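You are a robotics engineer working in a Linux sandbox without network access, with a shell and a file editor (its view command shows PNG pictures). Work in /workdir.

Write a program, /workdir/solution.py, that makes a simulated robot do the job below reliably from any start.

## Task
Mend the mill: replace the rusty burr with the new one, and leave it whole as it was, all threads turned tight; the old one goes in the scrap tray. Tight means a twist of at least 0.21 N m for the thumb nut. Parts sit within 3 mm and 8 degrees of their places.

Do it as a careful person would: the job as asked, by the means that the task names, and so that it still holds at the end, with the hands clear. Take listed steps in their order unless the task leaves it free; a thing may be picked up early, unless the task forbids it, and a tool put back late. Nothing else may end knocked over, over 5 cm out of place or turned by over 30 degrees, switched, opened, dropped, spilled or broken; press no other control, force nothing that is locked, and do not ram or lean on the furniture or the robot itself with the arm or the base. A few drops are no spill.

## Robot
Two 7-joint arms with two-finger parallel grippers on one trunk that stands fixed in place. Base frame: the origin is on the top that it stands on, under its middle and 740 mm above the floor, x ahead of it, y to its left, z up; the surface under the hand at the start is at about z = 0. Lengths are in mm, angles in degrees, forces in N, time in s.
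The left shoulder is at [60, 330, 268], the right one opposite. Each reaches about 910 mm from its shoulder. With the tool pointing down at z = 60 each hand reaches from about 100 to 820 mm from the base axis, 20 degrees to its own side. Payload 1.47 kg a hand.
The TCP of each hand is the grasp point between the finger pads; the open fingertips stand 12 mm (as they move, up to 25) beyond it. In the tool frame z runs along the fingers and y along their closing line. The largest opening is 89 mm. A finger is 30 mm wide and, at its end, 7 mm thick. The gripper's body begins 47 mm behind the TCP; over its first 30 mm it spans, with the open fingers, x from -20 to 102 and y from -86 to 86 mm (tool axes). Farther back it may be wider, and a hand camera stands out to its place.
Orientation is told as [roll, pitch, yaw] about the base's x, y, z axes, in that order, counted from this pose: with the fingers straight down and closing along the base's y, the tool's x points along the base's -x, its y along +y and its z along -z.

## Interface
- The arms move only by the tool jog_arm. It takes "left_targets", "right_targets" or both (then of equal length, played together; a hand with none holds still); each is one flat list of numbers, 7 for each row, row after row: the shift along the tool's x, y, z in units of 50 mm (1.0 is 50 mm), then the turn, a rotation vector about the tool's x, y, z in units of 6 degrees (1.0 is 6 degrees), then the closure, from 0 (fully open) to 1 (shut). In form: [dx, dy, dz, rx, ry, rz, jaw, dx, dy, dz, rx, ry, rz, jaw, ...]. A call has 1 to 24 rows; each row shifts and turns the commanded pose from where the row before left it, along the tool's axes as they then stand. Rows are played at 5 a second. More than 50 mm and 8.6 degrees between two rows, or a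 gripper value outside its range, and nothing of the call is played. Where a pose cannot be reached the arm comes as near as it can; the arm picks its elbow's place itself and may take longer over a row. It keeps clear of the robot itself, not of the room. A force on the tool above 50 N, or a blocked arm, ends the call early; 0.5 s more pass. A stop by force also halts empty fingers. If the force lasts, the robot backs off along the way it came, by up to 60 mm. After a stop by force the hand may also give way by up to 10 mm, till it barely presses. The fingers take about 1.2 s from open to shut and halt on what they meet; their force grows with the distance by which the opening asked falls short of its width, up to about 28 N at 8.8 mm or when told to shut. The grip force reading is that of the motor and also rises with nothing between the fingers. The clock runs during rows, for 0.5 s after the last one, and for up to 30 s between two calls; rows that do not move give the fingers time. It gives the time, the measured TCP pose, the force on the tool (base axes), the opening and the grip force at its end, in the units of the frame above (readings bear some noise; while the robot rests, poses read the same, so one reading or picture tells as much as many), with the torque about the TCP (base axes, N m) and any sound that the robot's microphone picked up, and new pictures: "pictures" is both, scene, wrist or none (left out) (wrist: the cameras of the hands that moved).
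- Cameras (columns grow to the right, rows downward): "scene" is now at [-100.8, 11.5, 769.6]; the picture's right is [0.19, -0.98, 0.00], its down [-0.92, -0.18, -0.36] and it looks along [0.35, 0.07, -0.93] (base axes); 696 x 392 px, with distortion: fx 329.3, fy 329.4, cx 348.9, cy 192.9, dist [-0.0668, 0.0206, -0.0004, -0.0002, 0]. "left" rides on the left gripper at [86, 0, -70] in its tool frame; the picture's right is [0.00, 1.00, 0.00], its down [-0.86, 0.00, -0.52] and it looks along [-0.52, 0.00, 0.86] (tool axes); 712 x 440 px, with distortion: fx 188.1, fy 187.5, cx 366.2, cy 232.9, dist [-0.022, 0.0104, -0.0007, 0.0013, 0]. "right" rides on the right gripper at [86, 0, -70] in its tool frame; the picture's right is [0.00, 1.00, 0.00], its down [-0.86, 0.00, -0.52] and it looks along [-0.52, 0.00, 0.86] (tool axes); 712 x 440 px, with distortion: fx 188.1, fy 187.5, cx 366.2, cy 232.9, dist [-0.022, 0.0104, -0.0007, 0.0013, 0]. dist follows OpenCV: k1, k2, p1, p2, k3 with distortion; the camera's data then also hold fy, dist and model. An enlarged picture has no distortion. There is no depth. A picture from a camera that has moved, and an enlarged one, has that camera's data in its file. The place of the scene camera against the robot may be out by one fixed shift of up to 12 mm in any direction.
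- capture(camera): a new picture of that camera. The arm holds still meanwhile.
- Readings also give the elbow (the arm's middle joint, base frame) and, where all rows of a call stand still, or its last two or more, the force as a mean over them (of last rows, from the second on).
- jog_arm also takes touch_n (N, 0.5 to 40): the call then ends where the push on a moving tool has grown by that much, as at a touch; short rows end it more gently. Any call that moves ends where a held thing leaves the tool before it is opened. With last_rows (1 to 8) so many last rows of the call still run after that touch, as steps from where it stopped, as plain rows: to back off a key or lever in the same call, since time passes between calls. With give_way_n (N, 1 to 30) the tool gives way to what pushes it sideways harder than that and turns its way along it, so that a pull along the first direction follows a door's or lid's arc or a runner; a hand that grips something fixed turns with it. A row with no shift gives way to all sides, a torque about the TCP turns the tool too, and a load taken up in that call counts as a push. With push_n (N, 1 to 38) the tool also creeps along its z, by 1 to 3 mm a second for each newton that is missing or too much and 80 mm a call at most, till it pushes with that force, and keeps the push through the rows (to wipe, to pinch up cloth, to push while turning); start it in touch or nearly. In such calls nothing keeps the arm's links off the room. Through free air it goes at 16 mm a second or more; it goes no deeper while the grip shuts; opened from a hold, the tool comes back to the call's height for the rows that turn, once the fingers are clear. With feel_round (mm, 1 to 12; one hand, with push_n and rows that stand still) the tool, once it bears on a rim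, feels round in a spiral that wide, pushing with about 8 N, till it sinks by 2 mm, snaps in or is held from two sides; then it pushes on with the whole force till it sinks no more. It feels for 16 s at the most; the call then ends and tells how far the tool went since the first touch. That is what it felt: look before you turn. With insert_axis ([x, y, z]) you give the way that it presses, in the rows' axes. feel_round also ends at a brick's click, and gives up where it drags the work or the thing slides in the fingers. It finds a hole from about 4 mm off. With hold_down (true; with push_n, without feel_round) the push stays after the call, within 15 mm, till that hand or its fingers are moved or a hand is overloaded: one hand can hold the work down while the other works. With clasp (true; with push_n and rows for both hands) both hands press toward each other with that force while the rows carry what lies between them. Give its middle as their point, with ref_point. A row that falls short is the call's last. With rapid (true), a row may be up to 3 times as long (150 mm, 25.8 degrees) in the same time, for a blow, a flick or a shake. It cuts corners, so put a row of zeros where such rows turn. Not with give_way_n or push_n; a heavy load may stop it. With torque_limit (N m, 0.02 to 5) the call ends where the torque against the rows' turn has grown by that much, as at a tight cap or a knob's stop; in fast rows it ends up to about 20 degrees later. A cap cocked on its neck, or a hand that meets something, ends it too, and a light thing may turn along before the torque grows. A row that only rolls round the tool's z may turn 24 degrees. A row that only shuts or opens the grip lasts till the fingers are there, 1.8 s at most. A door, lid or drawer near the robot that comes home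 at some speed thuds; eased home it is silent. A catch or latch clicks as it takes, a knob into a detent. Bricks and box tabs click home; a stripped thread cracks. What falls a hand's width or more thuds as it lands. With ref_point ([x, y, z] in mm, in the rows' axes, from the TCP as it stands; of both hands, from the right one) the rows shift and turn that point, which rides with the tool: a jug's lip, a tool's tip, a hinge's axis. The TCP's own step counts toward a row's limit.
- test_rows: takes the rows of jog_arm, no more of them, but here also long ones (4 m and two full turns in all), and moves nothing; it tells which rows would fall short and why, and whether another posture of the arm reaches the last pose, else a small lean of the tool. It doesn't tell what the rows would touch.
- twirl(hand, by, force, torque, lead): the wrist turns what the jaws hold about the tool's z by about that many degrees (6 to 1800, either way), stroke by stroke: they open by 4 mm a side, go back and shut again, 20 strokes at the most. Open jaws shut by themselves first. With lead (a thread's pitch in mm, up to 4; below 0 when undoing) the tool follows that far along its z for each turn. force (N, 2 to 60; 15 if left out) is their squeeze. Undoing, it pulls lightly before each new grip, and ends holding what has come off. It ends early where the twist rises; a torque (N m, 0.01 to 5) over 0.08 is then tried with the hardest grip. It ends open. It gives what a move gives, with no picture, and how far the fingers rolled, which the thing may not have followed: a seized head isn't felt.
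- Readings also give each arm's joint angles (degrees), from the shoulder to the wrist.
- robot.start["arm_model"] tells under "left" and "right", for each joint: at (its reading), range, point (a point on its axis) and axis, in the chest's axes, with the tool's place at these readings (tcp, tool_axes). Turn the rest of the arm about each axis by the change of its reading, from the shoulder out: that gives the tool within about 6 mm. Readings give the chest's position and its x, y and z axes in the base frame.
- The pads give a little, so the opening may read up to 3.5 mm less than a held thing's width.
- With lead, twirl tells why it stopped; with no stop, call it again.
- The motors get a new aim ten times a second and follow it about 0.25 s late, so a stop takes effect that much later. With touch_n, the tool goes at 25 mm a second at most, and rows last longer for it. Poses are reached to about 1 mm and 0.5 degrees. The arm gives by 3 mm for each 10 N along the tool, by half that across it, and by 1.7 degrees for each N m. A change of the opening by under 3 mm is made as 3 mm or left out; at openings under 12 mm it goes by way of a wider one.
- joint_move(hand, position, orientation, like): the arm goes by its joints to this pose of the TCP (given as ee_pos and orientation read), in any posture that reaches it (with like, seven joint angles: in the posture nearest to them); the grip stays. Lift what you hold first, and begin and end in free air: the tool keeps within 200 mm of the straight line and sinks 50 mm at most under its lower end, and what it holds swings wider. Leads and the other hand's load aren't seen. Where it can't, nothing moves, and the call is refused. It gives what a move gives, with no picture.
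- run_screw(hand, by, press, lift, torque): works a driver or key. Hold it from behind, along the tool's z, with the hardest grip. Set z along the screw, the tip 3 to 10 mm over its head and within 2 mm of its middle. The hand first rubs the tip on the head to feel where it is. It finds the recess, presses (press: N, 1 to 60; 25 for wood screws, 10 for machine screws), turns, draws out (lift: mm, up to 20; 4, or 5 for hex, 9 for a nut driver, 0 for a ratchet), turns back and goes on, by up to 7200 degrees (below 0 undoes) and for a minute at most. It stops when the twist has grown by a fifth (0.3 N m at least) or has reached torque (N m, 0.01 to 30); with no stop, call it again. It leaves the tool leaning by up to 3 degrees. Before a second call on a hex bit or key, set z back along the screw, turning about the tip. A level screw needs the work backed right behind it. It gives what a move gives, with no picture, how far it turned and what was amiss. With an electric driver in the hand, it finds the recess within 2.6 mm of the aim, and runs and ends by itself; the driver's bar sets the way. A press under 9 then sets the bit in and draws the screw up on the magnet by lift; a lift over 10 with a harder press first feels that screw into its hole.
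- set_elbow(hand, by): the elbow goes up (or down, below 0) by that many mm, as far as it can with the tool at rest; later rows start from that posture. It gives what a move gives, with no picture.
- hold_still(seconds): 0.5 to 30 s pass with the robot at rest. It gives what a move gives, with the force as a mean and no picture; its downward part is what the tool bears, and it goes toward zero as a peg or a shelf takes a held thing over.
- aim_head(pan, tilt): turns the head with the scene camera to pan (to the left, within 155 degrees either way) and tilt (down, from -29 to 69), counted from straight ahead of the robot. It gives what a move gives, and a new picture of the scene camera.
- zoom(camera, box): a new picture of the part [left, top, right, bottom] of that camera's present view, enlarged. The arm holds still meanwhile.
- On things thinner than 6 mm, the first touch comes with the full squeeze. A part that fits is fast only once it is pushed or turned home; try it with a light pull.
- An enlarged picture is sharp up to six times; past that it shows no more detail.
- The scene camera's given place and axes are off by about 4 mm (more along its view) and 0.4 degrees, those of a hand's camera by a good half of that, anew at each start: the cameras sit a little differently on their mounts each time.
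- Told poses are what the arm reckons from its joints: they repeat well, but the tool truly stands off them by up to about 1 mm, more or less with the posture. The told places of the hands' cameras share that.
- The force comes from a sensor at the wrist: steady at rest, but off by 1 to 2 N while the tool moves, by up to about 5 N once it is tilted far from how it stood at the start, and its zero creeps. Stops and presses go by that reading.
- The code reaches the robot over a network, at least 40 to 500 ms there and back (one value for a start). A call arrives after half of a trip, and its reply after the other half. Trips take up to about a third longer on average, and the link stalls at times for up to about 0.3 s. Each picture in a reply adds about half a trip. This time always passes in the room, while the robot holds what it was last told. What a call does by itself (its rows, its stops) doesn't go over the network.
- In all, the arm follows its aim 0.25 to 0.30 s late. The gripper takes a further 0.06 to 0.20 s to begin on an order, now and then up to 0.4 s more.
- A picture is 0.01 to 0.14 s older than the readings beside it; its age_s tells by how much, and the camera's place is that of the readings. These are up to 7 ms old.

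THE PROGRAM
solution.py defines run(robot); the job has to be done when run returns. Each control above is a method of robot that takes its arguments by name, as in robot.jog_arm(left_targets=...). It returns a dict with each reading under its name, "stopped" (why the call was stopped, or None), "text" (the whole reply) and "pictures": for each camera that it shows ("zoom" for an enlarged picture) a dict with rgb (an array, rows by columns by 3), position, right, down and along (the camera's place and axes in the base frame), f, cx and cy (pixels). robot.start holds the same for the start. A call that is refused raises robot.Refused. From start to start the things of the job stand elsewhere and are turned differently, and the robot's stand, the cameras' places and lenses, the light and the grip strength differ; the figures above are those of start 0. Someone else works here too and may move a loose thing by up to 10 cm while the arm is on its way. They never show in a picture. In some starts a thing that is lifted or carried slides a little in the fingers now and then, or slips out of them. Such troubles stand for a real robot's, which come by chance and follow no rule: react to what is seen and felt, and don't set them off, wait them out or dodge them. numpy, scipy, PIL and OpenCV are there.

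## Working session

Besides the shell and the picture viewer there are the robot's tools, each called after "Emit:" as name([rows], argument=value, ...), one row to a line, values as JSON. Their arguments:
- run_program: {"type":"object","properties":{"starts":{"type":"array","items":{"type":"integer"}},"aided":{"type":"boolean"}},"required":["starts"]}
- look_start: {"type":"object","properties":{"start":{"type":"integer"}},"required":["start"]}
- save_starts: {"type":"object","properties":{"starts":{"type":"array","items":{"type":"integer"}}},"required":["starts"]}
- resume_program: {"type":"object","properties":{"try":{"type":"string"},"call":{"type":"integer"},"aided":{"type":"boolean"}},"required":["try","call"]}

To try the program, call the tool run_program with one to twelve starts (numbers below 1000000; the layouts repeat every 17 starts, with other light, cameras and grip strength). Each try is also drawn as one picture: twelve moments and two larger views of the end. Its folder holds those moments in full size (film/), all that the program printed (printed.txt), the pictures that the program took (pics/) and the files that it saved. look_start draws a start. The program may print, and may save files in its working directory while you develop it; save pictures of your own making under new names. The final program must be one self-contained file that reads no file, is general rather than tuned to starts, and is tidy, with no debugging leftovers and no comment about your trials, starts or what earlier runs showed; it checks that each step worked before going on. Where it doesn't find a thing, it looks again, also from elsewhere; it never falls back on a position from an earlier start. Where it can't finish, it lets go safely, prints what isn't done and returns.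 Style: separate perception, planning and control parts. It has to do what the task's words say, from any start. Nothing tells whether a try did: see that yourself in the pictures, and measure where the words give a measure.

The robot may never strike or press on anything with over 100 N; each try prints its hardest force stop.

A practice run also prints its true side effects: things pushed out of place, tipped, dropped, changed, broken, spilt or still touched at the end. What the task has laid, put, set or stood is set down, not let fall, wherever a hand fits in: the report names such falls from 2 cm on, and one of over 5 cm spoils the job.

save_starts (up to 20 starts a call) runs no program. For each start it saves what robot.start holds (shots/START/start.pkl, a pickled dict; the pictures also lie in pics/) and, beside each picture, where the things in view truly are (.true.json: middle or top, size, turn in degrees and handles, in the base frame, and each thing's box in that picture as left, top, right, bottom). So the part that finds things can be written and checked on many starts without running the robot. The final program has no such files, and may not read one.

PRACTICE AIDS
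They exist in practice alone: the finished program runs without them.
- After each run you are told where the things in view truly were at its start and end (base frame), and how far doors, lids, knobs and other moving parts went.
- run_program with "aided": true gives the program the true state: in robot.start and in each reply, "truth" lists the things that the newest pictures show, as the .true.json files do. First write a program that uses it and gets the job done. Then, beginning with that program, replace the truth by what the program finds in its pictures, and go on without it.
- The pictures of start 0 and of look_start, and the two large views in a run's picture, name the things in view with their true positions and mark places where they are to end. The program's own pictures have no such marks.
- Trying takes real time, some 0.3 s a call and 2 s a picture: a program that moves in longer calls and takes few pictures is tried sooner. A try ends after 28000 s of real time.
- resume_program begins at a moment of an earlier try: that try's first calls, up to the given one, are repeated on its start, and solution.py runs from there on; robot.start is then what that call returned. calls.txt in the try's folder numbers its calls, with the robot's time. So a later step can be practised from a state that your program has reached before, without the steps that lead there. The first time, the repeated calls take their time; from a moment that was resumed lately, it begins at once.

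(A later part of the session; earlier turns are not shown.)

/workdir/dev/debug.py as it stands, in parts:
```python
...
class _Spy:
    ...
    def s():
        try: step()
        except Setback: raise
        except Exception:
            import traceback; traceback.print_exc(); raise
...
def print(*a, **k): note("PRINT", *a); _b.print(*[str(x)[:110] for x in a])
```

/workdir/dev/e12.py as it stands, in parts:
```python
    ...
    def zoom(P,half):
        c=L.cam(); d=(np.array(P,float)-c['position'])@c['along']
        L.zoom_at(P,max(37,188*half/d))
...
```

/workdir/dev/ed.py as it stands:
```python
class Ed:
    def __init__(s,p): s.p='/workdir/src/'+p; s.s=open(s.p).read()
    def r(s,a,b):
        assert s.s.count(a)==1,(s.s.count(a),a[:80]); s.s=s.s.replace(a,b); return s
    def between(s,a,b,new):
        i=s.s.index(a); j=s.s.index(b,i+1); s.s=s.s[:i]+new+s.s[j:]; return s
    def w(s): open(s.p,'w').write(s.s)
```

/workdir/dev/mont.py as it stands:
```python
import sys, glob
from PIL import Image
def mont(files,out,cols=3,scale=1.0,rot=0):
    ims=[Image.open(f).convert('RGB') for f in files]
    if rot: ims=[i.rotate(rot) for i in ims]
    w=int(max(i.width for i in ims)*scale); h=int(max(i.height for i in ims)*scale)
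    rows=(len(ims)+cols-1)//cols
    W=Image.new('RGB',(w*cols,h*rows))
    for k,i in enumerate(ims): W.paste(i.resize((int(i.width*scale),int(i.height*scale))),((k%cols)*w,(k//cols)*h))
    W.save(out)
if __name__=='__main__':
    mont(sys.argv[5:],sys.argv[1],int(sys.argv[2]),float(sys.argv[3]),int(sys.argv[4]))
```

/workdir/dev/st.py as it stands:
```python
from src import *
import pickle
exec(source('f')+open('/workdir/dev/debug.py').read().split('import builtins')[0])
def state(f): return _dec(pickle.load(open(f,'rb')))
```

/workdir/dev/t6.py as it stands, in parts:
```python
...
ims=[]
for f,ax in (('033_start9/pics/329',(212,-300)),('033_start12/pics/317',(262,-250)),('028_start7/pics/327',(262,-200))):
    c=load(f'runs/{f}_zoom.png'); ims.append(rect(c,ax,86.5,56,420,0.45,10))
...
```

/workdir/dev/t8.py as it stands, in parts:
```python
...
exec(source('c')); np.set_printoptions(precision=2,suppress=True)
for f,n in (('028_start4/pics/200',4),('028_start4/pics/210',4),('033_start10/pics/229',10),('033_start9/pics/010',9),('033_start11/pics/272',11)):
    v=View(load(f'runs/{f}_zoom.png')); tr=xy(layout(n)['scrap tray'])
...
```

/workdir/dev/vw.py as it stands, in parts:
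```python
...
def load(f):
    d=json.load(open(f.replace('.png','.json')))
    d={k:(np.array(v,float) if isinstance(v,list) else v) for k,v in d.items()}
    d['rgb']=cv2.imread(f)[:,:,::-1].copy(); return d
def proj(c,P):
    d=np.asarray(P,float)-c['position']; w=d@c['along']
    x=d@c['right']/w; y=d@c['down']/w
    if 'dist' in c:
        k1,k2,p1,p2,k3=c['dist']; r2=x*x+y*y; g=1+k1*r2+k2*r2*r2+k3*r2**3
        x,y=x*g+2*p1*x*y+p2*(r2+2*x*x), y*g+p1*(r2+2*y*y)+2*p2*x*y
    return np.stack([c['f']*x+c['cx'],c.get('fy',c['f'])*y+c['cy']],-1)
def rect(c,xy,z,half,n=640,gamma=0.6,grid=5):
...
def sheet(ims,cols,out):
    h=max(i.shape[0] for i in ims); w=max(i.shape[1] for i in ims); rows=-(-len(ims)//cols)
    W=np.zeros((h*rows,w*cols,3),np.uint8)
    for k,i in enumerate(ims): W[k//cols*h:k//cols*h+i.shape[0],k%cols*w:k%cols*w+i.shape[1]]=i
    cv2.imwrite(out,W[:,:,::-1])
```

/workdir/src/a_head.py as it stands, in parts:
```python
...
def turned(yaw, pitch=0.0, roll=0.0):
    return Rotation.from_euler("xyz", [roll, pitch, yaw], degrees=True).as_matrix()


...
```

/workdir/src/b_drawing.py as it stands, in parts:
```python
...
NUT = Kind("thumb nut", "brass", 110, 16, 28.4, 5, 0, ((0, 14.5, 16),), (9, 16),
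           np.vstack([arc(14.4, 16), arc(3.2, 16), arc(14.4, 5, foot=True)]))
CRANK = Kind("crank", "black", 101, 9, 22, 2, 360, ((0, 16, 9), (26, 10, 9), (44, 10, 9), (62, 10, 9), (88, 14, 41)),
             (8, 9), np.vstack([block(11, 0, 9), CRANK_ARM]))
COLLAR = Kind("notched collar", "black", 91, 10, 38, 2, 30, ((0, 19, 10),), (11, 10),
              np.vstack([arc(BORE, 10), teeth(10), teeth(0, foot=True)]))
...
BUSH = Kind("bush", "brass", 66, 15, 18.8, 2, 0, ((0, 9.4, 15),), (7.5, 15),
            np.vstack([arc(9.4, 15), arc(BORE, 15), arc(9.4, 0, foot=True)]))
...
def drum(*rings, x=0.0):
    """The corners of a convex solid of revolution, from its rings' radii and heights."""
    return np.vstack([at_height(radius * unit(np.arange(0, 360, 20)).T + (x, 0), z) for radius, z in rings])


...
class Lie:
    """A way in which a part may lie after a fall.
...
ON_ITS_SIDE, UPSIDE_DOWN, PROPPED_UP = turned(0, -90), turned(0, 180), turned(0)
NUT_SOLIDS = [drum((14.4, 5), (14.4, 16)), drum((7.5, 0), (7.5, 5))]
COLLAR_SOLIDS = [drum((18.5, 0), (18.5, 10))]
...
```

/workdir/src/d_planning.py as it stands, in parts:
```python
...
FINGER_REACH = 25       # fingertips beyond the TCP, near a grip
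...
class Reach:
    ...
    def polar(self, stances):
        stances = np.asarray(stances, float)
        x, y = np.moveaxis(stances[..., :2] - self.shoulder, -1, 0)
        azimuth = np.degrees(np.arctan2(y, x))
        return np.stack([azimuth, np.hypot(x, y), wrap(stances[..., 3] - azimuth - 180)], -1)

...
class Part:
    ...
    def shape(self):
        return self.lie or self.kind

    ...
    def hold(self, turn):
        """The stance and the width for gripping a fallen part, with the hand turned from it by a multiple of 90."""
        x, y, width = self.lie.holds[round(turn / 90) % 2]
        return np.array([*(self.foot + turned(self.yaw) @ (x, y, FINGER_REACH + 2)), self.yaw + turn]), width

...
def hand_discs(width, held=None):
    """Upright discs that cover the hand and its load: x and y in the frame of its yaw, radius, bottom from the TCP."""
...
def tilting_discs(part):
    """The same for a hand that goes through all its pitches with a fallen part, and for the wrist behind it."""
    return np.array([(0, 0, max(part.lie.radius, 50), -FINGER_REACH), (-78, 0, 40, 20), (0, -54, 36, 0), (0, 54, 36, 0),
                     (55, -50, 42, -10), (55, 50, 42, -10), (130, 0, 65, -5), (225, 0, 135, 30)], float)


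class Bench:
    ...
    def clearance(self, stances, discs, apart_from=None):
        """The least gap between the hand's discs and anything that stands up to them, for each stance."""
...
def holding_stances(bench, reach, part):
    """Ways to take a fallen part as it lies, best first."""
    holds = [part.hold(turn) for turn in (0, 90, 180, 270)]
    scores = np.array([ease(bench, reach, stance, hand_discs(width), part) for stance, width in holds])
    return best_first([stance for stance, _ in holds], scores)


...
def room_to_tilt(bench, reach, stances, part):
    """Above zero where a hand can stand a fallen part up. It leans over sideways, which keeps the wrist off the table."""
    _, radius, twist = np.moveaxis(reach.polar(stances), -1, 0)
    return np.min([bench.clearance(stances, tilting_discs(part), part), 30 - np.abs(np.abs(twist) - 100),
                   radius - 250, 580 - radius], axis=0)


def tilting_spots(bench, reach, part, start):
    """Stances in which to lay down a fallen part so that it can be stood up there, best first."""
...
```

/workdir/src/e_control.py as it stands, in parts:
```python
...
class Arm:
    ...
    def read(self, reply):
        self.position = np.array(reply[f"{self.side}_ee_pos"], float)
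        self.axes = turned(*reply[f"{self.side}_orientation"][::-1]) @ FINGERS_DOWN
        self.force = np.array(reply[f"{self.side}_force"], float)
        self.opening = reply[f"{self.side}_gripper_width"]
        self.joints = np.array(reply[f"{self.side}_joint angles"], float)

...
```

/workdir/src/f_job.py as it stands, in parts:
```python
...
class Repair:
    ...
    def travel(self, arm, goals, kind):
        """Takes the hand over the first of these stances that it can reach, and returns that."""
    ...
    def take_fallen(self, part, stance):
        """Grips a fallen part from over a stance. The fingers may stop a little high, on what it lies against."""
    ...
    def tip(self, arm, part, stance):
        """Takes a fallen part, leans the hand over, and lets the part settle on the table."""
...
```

View /tmp/m.png

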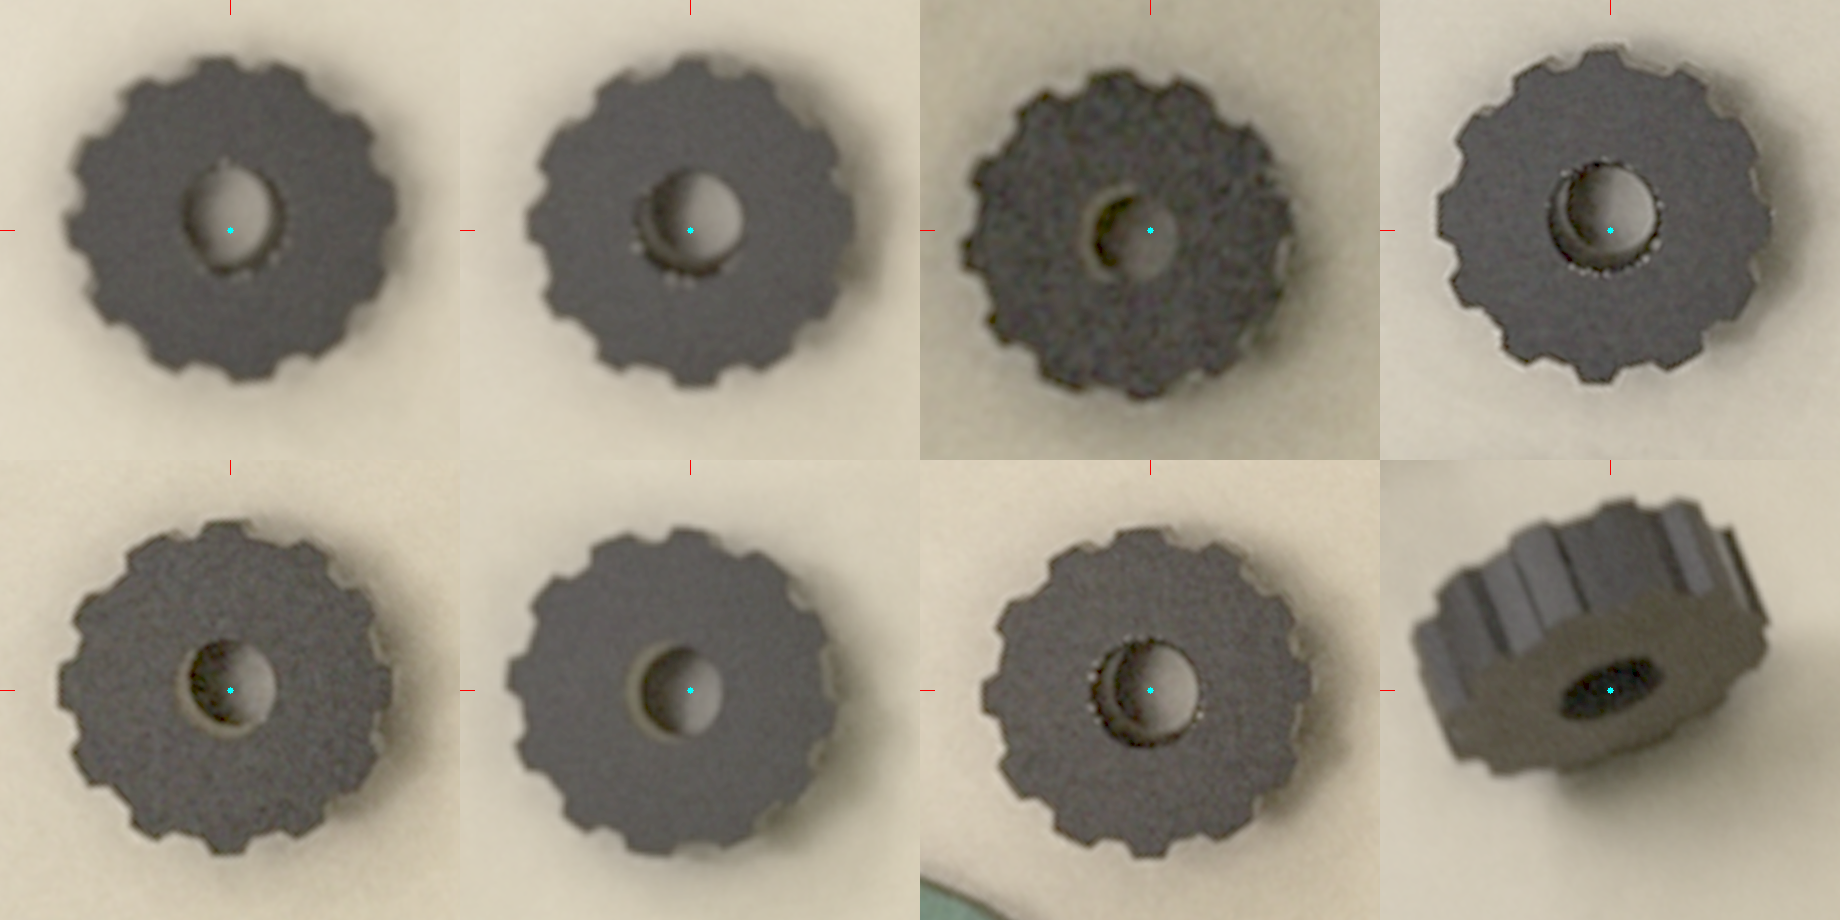

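```bash
cd /workdir/dev
cat > t12.py <<'P'
from vw import *
import re
L=[('034_start0/pics/222',(137,80)),('034_start2/pics/231',(236,110)),('034_start6/pics/223',(205,-87)),('034_start12/pics/224',(347,-147)),('035_start2/pics/256',(136,82))]
ims=[rect(load(f'/workdir/runs/{f}_zoom.png'),c,15,14,380,0.7,grid=100) for f,c in L]
for run in ['033_start9','033_start10','033_start11','033_start13','028_start7']:
    fs=[f for f in sorted(glob.glob(f'/workdir/runs/{run}/pics/*zoom.png'))]
    near=[(f,load(f)) for f in fs if json.load(open(f.replace('.png','.json')))['position'][2]<105]
    print(run,[(f[-12:-9],round(c['position'][2]),round(c['f'])) for f,c in near])
    near=[c for f,c in near if c['f']>500]
    for c in (near[0],near[2]):
        h,w=c['rgb'].shape[:2]; ims.append(cv2.resize((255*(c['rgb'][h//2-110:h//2+110,w//2-110:w//2+110]/255)**.55).astype(np.uint8),(380,380),interpolation=cv2.INTER_CUBIC))
sheet(ims,5,'/tmp/m.png')
P
python3 t12.py
```

```text
033_start9 [('293', 98, 643), ('296', 98, 643), ('343', 98, 657), ('346', 98, 660), ('368', 98, 350), ('372', 98, 352), ('392', 101, 653), ('395', 101, 656)]
033_start10 [('283', 98, 653), ('287', 98, 653), ('332', 97, 662), ('336', 97, 662), ('358', 97, 354), ('361', 97, 354), ('382', 101, 666), ('385', 101, 670)]
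033_start11 [('314', 98, 670), ('317', 98, 666), ('365', 98, 680), ('368', 98, 679), ('392', 97, 361), ('395', 97, 361), ('415', 100, 677), ('418', 100, 677)]
033_start13 [('290', 98, 660), ('293', 98, 662), ('343', 98, 667), ('346', 98, 667), ('370', 98, 360), ('373', 98, 360), ('394', 101, 670), ('397', 101, 673)]
028_start7 [('237', 98, 660), ('240', 98, 660), ('341', 96, 666), ('343', 96, 667), ('367', 97, 361), ('369', 97, 361), ('387', 100, 670), ('389', 100, 670)]
```

View /tmp/m.png

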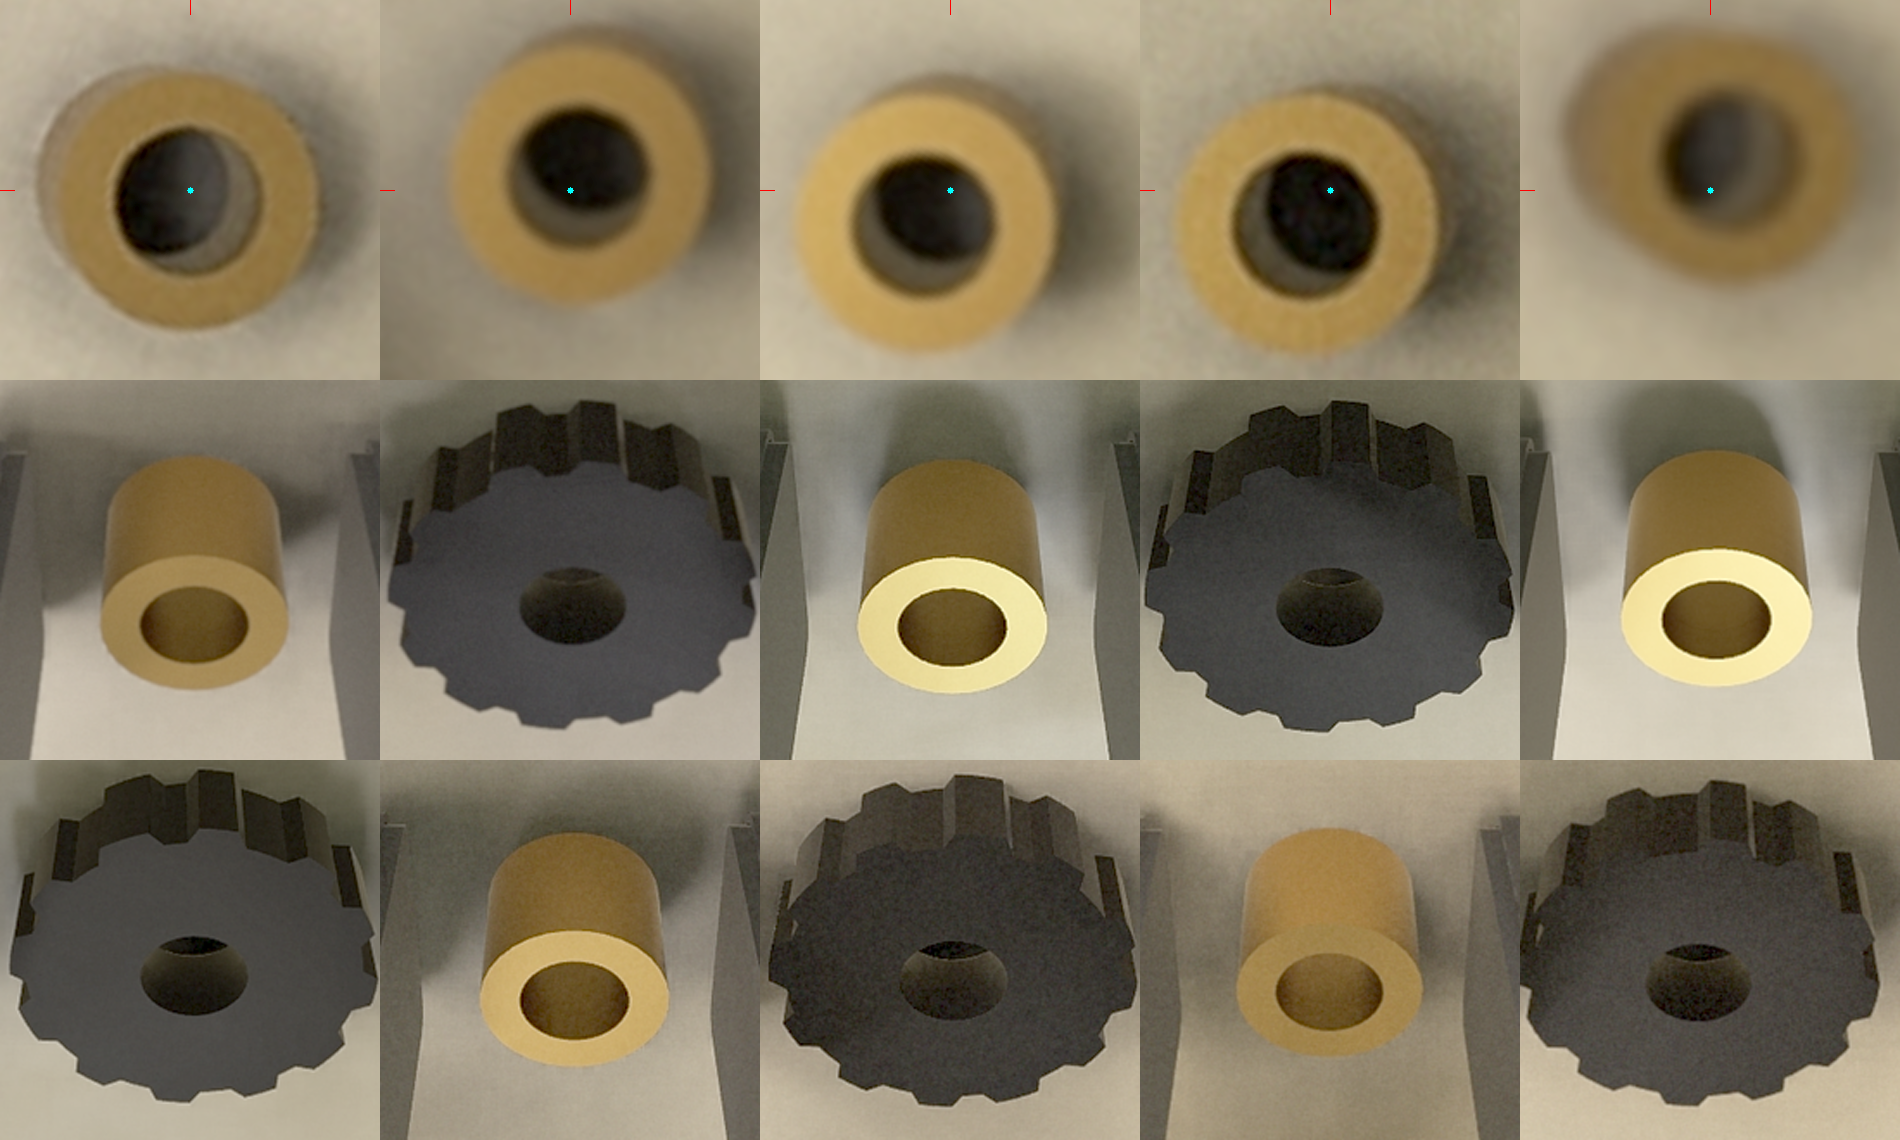

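```bash
cd /workdir; python3 - <<'P'
import sys; sys.path.insert(0,'dev')
from ed import Ed
e=Ed('b_drawing.py')
e.between('LIES = {','OVERTURNED_NUT_OUTLINE','''OVERTURNED = {NUT: Lie(NUT_SOLIDS, UPSIDE_DOWN, 0, [(-1, 0, 28.4), (0, 0, 28.4)]),
              COLLAR: Lie(COLLAR_SOLIDS, UPSIDE_DOWN, 0, [(1, 0, 38), (0, 0, 38)]),
              BUSH: Lie(BUSH_SOLIDS, UPSIDE_DOWN, 0, [(-6, 0, 18.8), (0, 0, 18.8)])}
LIES = {NUT: [Lie(NUT_SOLIDS, ON_ITS_SIDE, 360, [(-9, 0, 28.4), (0, 0, 16)]), OVERTURNED[NUT]],
        CRANK: [Lie(CRANK_SOLIDS, turned(0, -82) @ turned(90 * side), 360, [(-9, 0, 24), (17, -40 * side, 5.5)])
                for side in (-1, 1)],
        COLLAR: [Lie(COLLAR_SOLIDS, ON_ITS_SIDE, 180, [(-11, 0, 38), (0, 0, 10)]),
                 Lie(COLLAR_SOLIDS, PROPPED_UP, 0, [(0, 0, 38), (0, 0, 38)])],
        BUSH: [Lie(BUSH_SOLIDS, ON_ITS_SIDE, 180, [(-9, 0, 18.8), (0, 0, 15)])]}
''')
e.r('''CRANK_SOLIDS = [''','''BUSH_SOLIDS = [drum((9.4, 0), (9.4, 15))]
CRANK_SOLIDS = [''').w()
e=Ed('d_planning.py')
e.between('def tilting_discs','class Bench','''def tilting_discs(part, side):
    """The same for a hand that goes through all its pitches with a fallen part, and for the wrist, which bends to one side."""
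    return np.array([*hand_discs(part.lie.holds[0][2]), (0, 0, part.lie.radius, -FINGER_REACH), (-78, 0, 36, 20),
                     (55, -50, 40, -10), (55, 50, 40, -10), (130, 0, 55, -5), (215, 0, 60, 30), (225, 70 * side, 65, 30)])


''')
e.r('''    return np.min([bench.clearance(stances, tilting_discs(part), part), 30 - np.abs(np.abs(twist) - 100),
                   radius - 250, 580 - radius], axis=0)
''','''    gaps = np.where(twist < 0, *(bench.clearance(stances, tilting_discs(part, side), part) for side in (1, -1)))
    return np.min([gaps, 45 - np.abs(np.abs(twist) - 95), radius - 230, 600 - radius], axis=0)
''')
e.r("(-110, -90, 90, 110))","(-120, -95, -70, 70, 95, 120))")
e.w()
e=Ed('f_job.py')
e.r('''        elif part.lie:
            stance, _ = part.hold(0)
            if part.lie.tipped and room_to_tilt(bench, arm.reach, stance, part) > 0:
                self.tip(arm, part, self.travel(arm, [stance], kind))
            else:
                self.take_fallen(part, self.travel(arm, holding_stances(bench, arm.reach, part), kind))
''','''        elif part.lie:
            self.tip_or_lift(arm, part)

    def tip_or_lift(self, arm, part):
        bench = self.bench
        if not part.lie.period:
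            part.yaw = max(part.yaw + np.arange(0, 360, 30),
                           key=lambda yaw: room_to_tilt(bench, arm.reach, np.array([*part.hold(0)[0][:3], yaw]), part))
        stance, _ = part.hold(0)
        if part.lie.tipped and room_to_tilt(bench, arm.reach, stance, part) > 0:
            self.tip(arm, part, self.travel(arm, [stance], part.kind))
        else:
            self.take_fallen(part, self.travel(arm, holding_stances(bench, arm.reach, part), part.kind))
''')
e.r("        bench, kind = self.bench, part.kind\n        if part.place == \"hand\":","        kind = part.kind\n        if part.place == \"hand\":")
e.w()
P
cd dev; cat > t13.py <<'P'
exec(open('st.py').read())
for f in sorted(glob.glob('/workdir/runs/035*/state_*.pkl'))+sorted(glob.glob('/workdir/runs/034*/state_*.pkl')):
    st=state(f); b=st['bench']
    if st['left'] not in (0,3,5) or NUT not in b.parts: continue
    r=st['arms'][st['worker']].reach; out=[]
    for k in (CRANK,BUSH):
        p=b.parts[k]; old=p.place; p.place='hand'; p.lie=LIES[k][0]; p.grip_turn=0; p.grip_width=24; p.grip_offset=np.array([-9,0,27.])
        t=time.time(); s=tilting_spots(b,r,p,np.array([*b.mill.foot,0])); out.append((len(s),s and s[0].round(),s and r.polar(s[0]).round(),round(time.time()-t,1))); p.place=old; p.lie=None
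    print(f[-26:],out)
P
python3 t13.py
```

```text
ns/035_start0/state_56.pkl [(0, [], [], 0.2), (1, array([ 320., -231.,   27.,  269.]), array([ 21., 278.,  68.]), 0.2)]
/035_start12/state_137.pkl [(10, array([ 253., -565.,   27.,   36.]), array([-51., 304., -93.]), 0.2), (10, array([ 232., -565.,   27.,   33.]), array([-54., 291., -93.]), 0.2)]
s/035_start12/state_56.pkl [(10, array([ 253., -565.,   27.,   36.]), array([-51., 304., -93.]), 0.2), (10, array([ 232., -565.,   27.,   33.]), array([-54., 291., -93.]), 0.2)]
s/035_start2/state_141.pkl [(5, array([ 374., -234.,   27.,  316.]), array([ 17., 328., 119.]), 0.2), (2, array([ 272., -445.,   27.,   33.]), array([ -28.,  242., -118.]), 0.2)]
s/035_start2/state_216.pkl [(1, array([ 441., -409.,   27.,  100.]), array([-12., 390., -69.]), 0.2), (1, array([ 441., -409.,   27.,  100.]), array([-12., 390., -69.]), 0.2)]
ns/035_start2/state_56.pkl [(8, array([ 353., -234.,   27.,  317.]), array([ 18., 309., 119.]), 0.2), (10, array([ 356., -212.,   27.,  295.]), array([ 22., 319.,  93.]), 0.2)]
s/034_start0/state_123.pkl [(0, [], [], 0.2), (1, array([ 320., -231.,   27.,  269.]), array([ 21., 278.,  68.]), 0.2)]
s/034_start0/state_157.pkl [(0, [], [], 0.2), (0, [], [], 0.2)]
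s/034_start0/state_207.pkl [(0, [], [], 0.2), (0, [], [], 0.2)]
/034_start12/state_123.pkl [(10, array([ 192., -564.,   27.,   26.]), array([-61., 268., -93.]), 0.2), (10, array([ 232., -565.,   27.,   33.]), array([-54., 291., -93.]), 0.2)]
/034_start12/state_155.pkl [(10, array([ 192., -564.,   27.,   26.]), array([-61., 268., -93.]), 0.2), (10, array([ 151., -583.,   27.,   17.]), array([-70., 268., -93.]), 0.2)]
/034_start12/state_205.pkl [(9, array([ 151., -559.,   27.,   -7.]), array([ -68.,  246., -118.]), 0.2), (10, array([ 151., -583.,   27.,   17.]), array([-70., 268., -93.]), 0.2)]
s/034_start2/state_125.pkl [(0, [], [], 0.2), (1, array([ 272., -445.,   27.,   33.]), array([ -28.,  242., -118.]), 0.2)]
s/034_start2/state_157.pkl [(0, [], [], 0.2), (1, array([ 272., -445.,   27.,   33.]), array([ -28.,  242., -118.]), 0.2)]
s/034_start2/state_211.pkl [(0, [], [], 0.2), (0, [], [], 0.2)]
s/034_start4/state_124.pkl [(10, array([ 233., -526.,   27.,   38.]), array([-49., 261., -93.]), 0.2), (10, array([ 212., -545.,   27.,   32.]), array([-55., 263., -93.]), 0.2)]
s/034_start4/state_156.pkl [(10, array([ 233., -526.,   27.,   38.]), array([-49., 261., -93.]), 0.2), (5, array([ 412., -544.,   27.,   30.]), array([ -31.,  412., -119.]), 0.2)]
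s/034_start4/state_206.pkl [(1, array([ 392., -544.,   27.,   28.]), array([ -33.,  395., -119.]), 0.2), (3, array([ 412., -544.,   27.,   30.]), array([ -31.,  412., -119.]), 0.2)]
s/034_start6/state_123.pkl [(10, array([ 439., -311.,   27.,  277.]), array([  3., 380.,  94.]), 0.2), (10, array([ 418., -271.,   27.,  283.]), array([  9., 363.,  94.]), 0.2)]
s/034_start6/state_155.pkl [(10, array([ 335., -507.,   27.,   54.]), array([-33., 327., -93.]), 0.2), (10, array([ 253., -526.,   27.,   41.]), array([-45., 275., -93.]), 0.2)]
s/034_start6/state_206.pkl [(10, array([ 395., -508.,   27.,   58.]), array([-28., 379., -94.]), 0.2), (10, array([ 599., -311.,   27.,  276.]), array([  2., 539.,  94.]), 0.2)]
s/034_start7/state_123.pkl [(10, array([407., 114.,  27., 138.]), array([ 52., 563., -94.]), 0.2), (10, array([407., 114.,  27., 138.]), array([ 52., 563., -94.]), 0.2)]
s/034_start7/state_155.pkl [(10, array([407., 114.,  27., 138.]), array([ 52., 563., -94.]), 0.2), (10, array([407., 114.,  27., 138.]), array([ 52., 563., -94.]), 0.2)]
s/034_start7/state_203.pkl [(0, [], [], 0.2), (6, array([423., 112.,  27., 111.]), array([  51.,  572., -119.]), 0.2)]
```

```bash
cd /workdir; python3 dev/mont.py /tmp/m.png 3 0.92 0 runs/035_start0/pics/008_scene.png runs/035_start2/pics/008_scene.png runs/035_start12/pics/008_scene.png runs/034_start4/pics/008_scene.png runs/034_start6/pics/008_scene.png runs/034_start7/pics/008_scene.png $(ls runs/035_start0/film/* | sed -n '6p;12p') $(ls runs/035_start12/film/* | tail -1); ls runs/035_start0/film
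```

```text
00_0s.png
01_17s.png
02_33s.png
03_50s.png
04_70s.png
05_88s.png
06_106s.png
07_127s.png
08_153s.png
09_181s.png
10_215s.png
11_243s.pngTraceback (most recent call last):
  File "/workdir/dev/mont.py", line 12, in <module>
    mont(sys.argv[5:],sys.argv[1],int(sys.argv[2]),float(sys.argv[3]),int(sys.argv[4]))
    ~~~~^^^^^^^^^^^^^^^^^^^^^^^^^^^^^^^^^^^^^^^^^^^^^^^^^^^^^^^^^^^^^^^^^^^^^^^^^^^^^^^
  File "/workdir/dev/mont.py", line 4, in mont
    ims=[Image.open(f).convert('RGB') for f in files]
         ~~~~~~~~~~^^^
    fp = builtins.open(filename, "rb")
FileNotFoundError: [Errno 2] No such file or directory: 'runs/035_start2/pics/008_scene.png'
```

View /tmp/m.png

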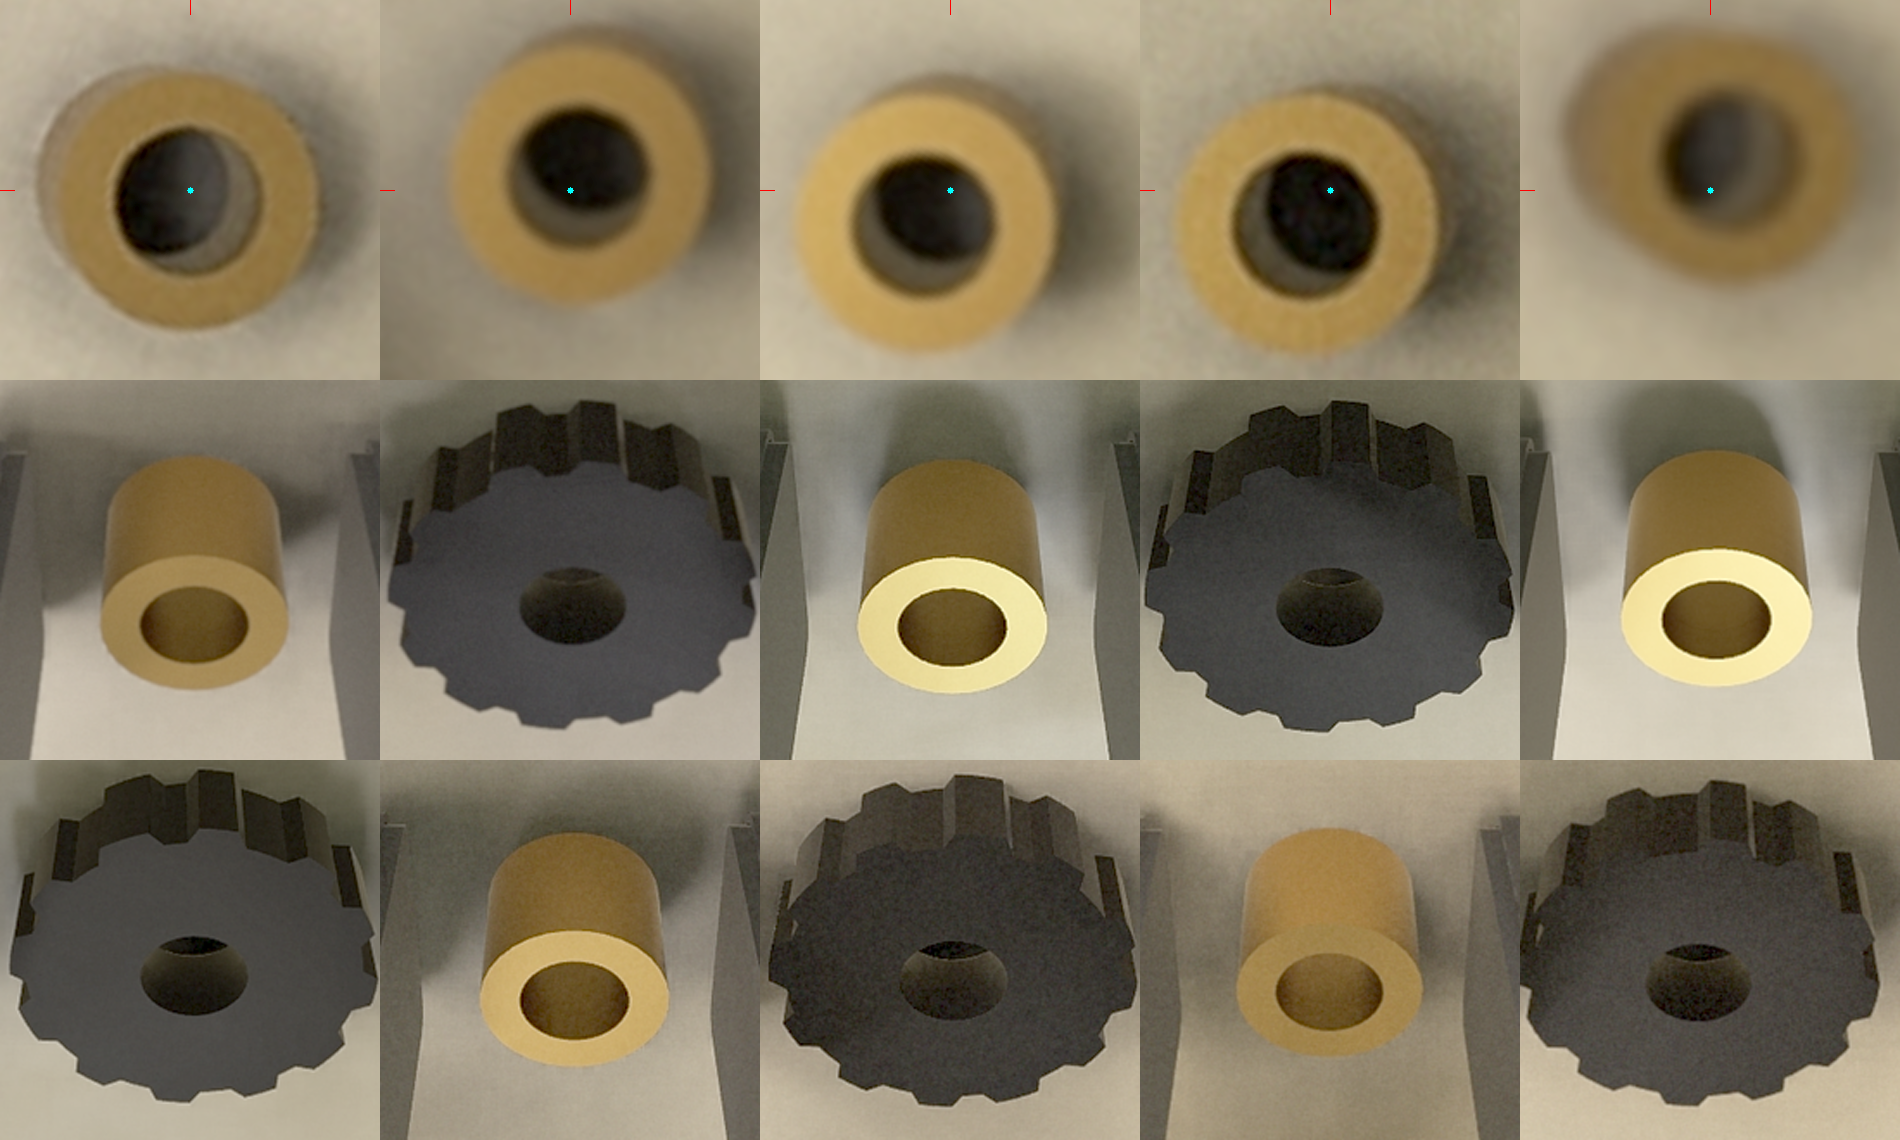

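```bash
cd /workdir; f=""; for r in 035_start0 035_start2 034_start7; do f="$f $(ls runs/$r/pics/*scene.png | sed -n 2p)"; done; python3 dev/mont.py /tmp/m2.png 2 1 0 $f runs/035_start0/film/11_243s.png
```

```text
(no output)
```

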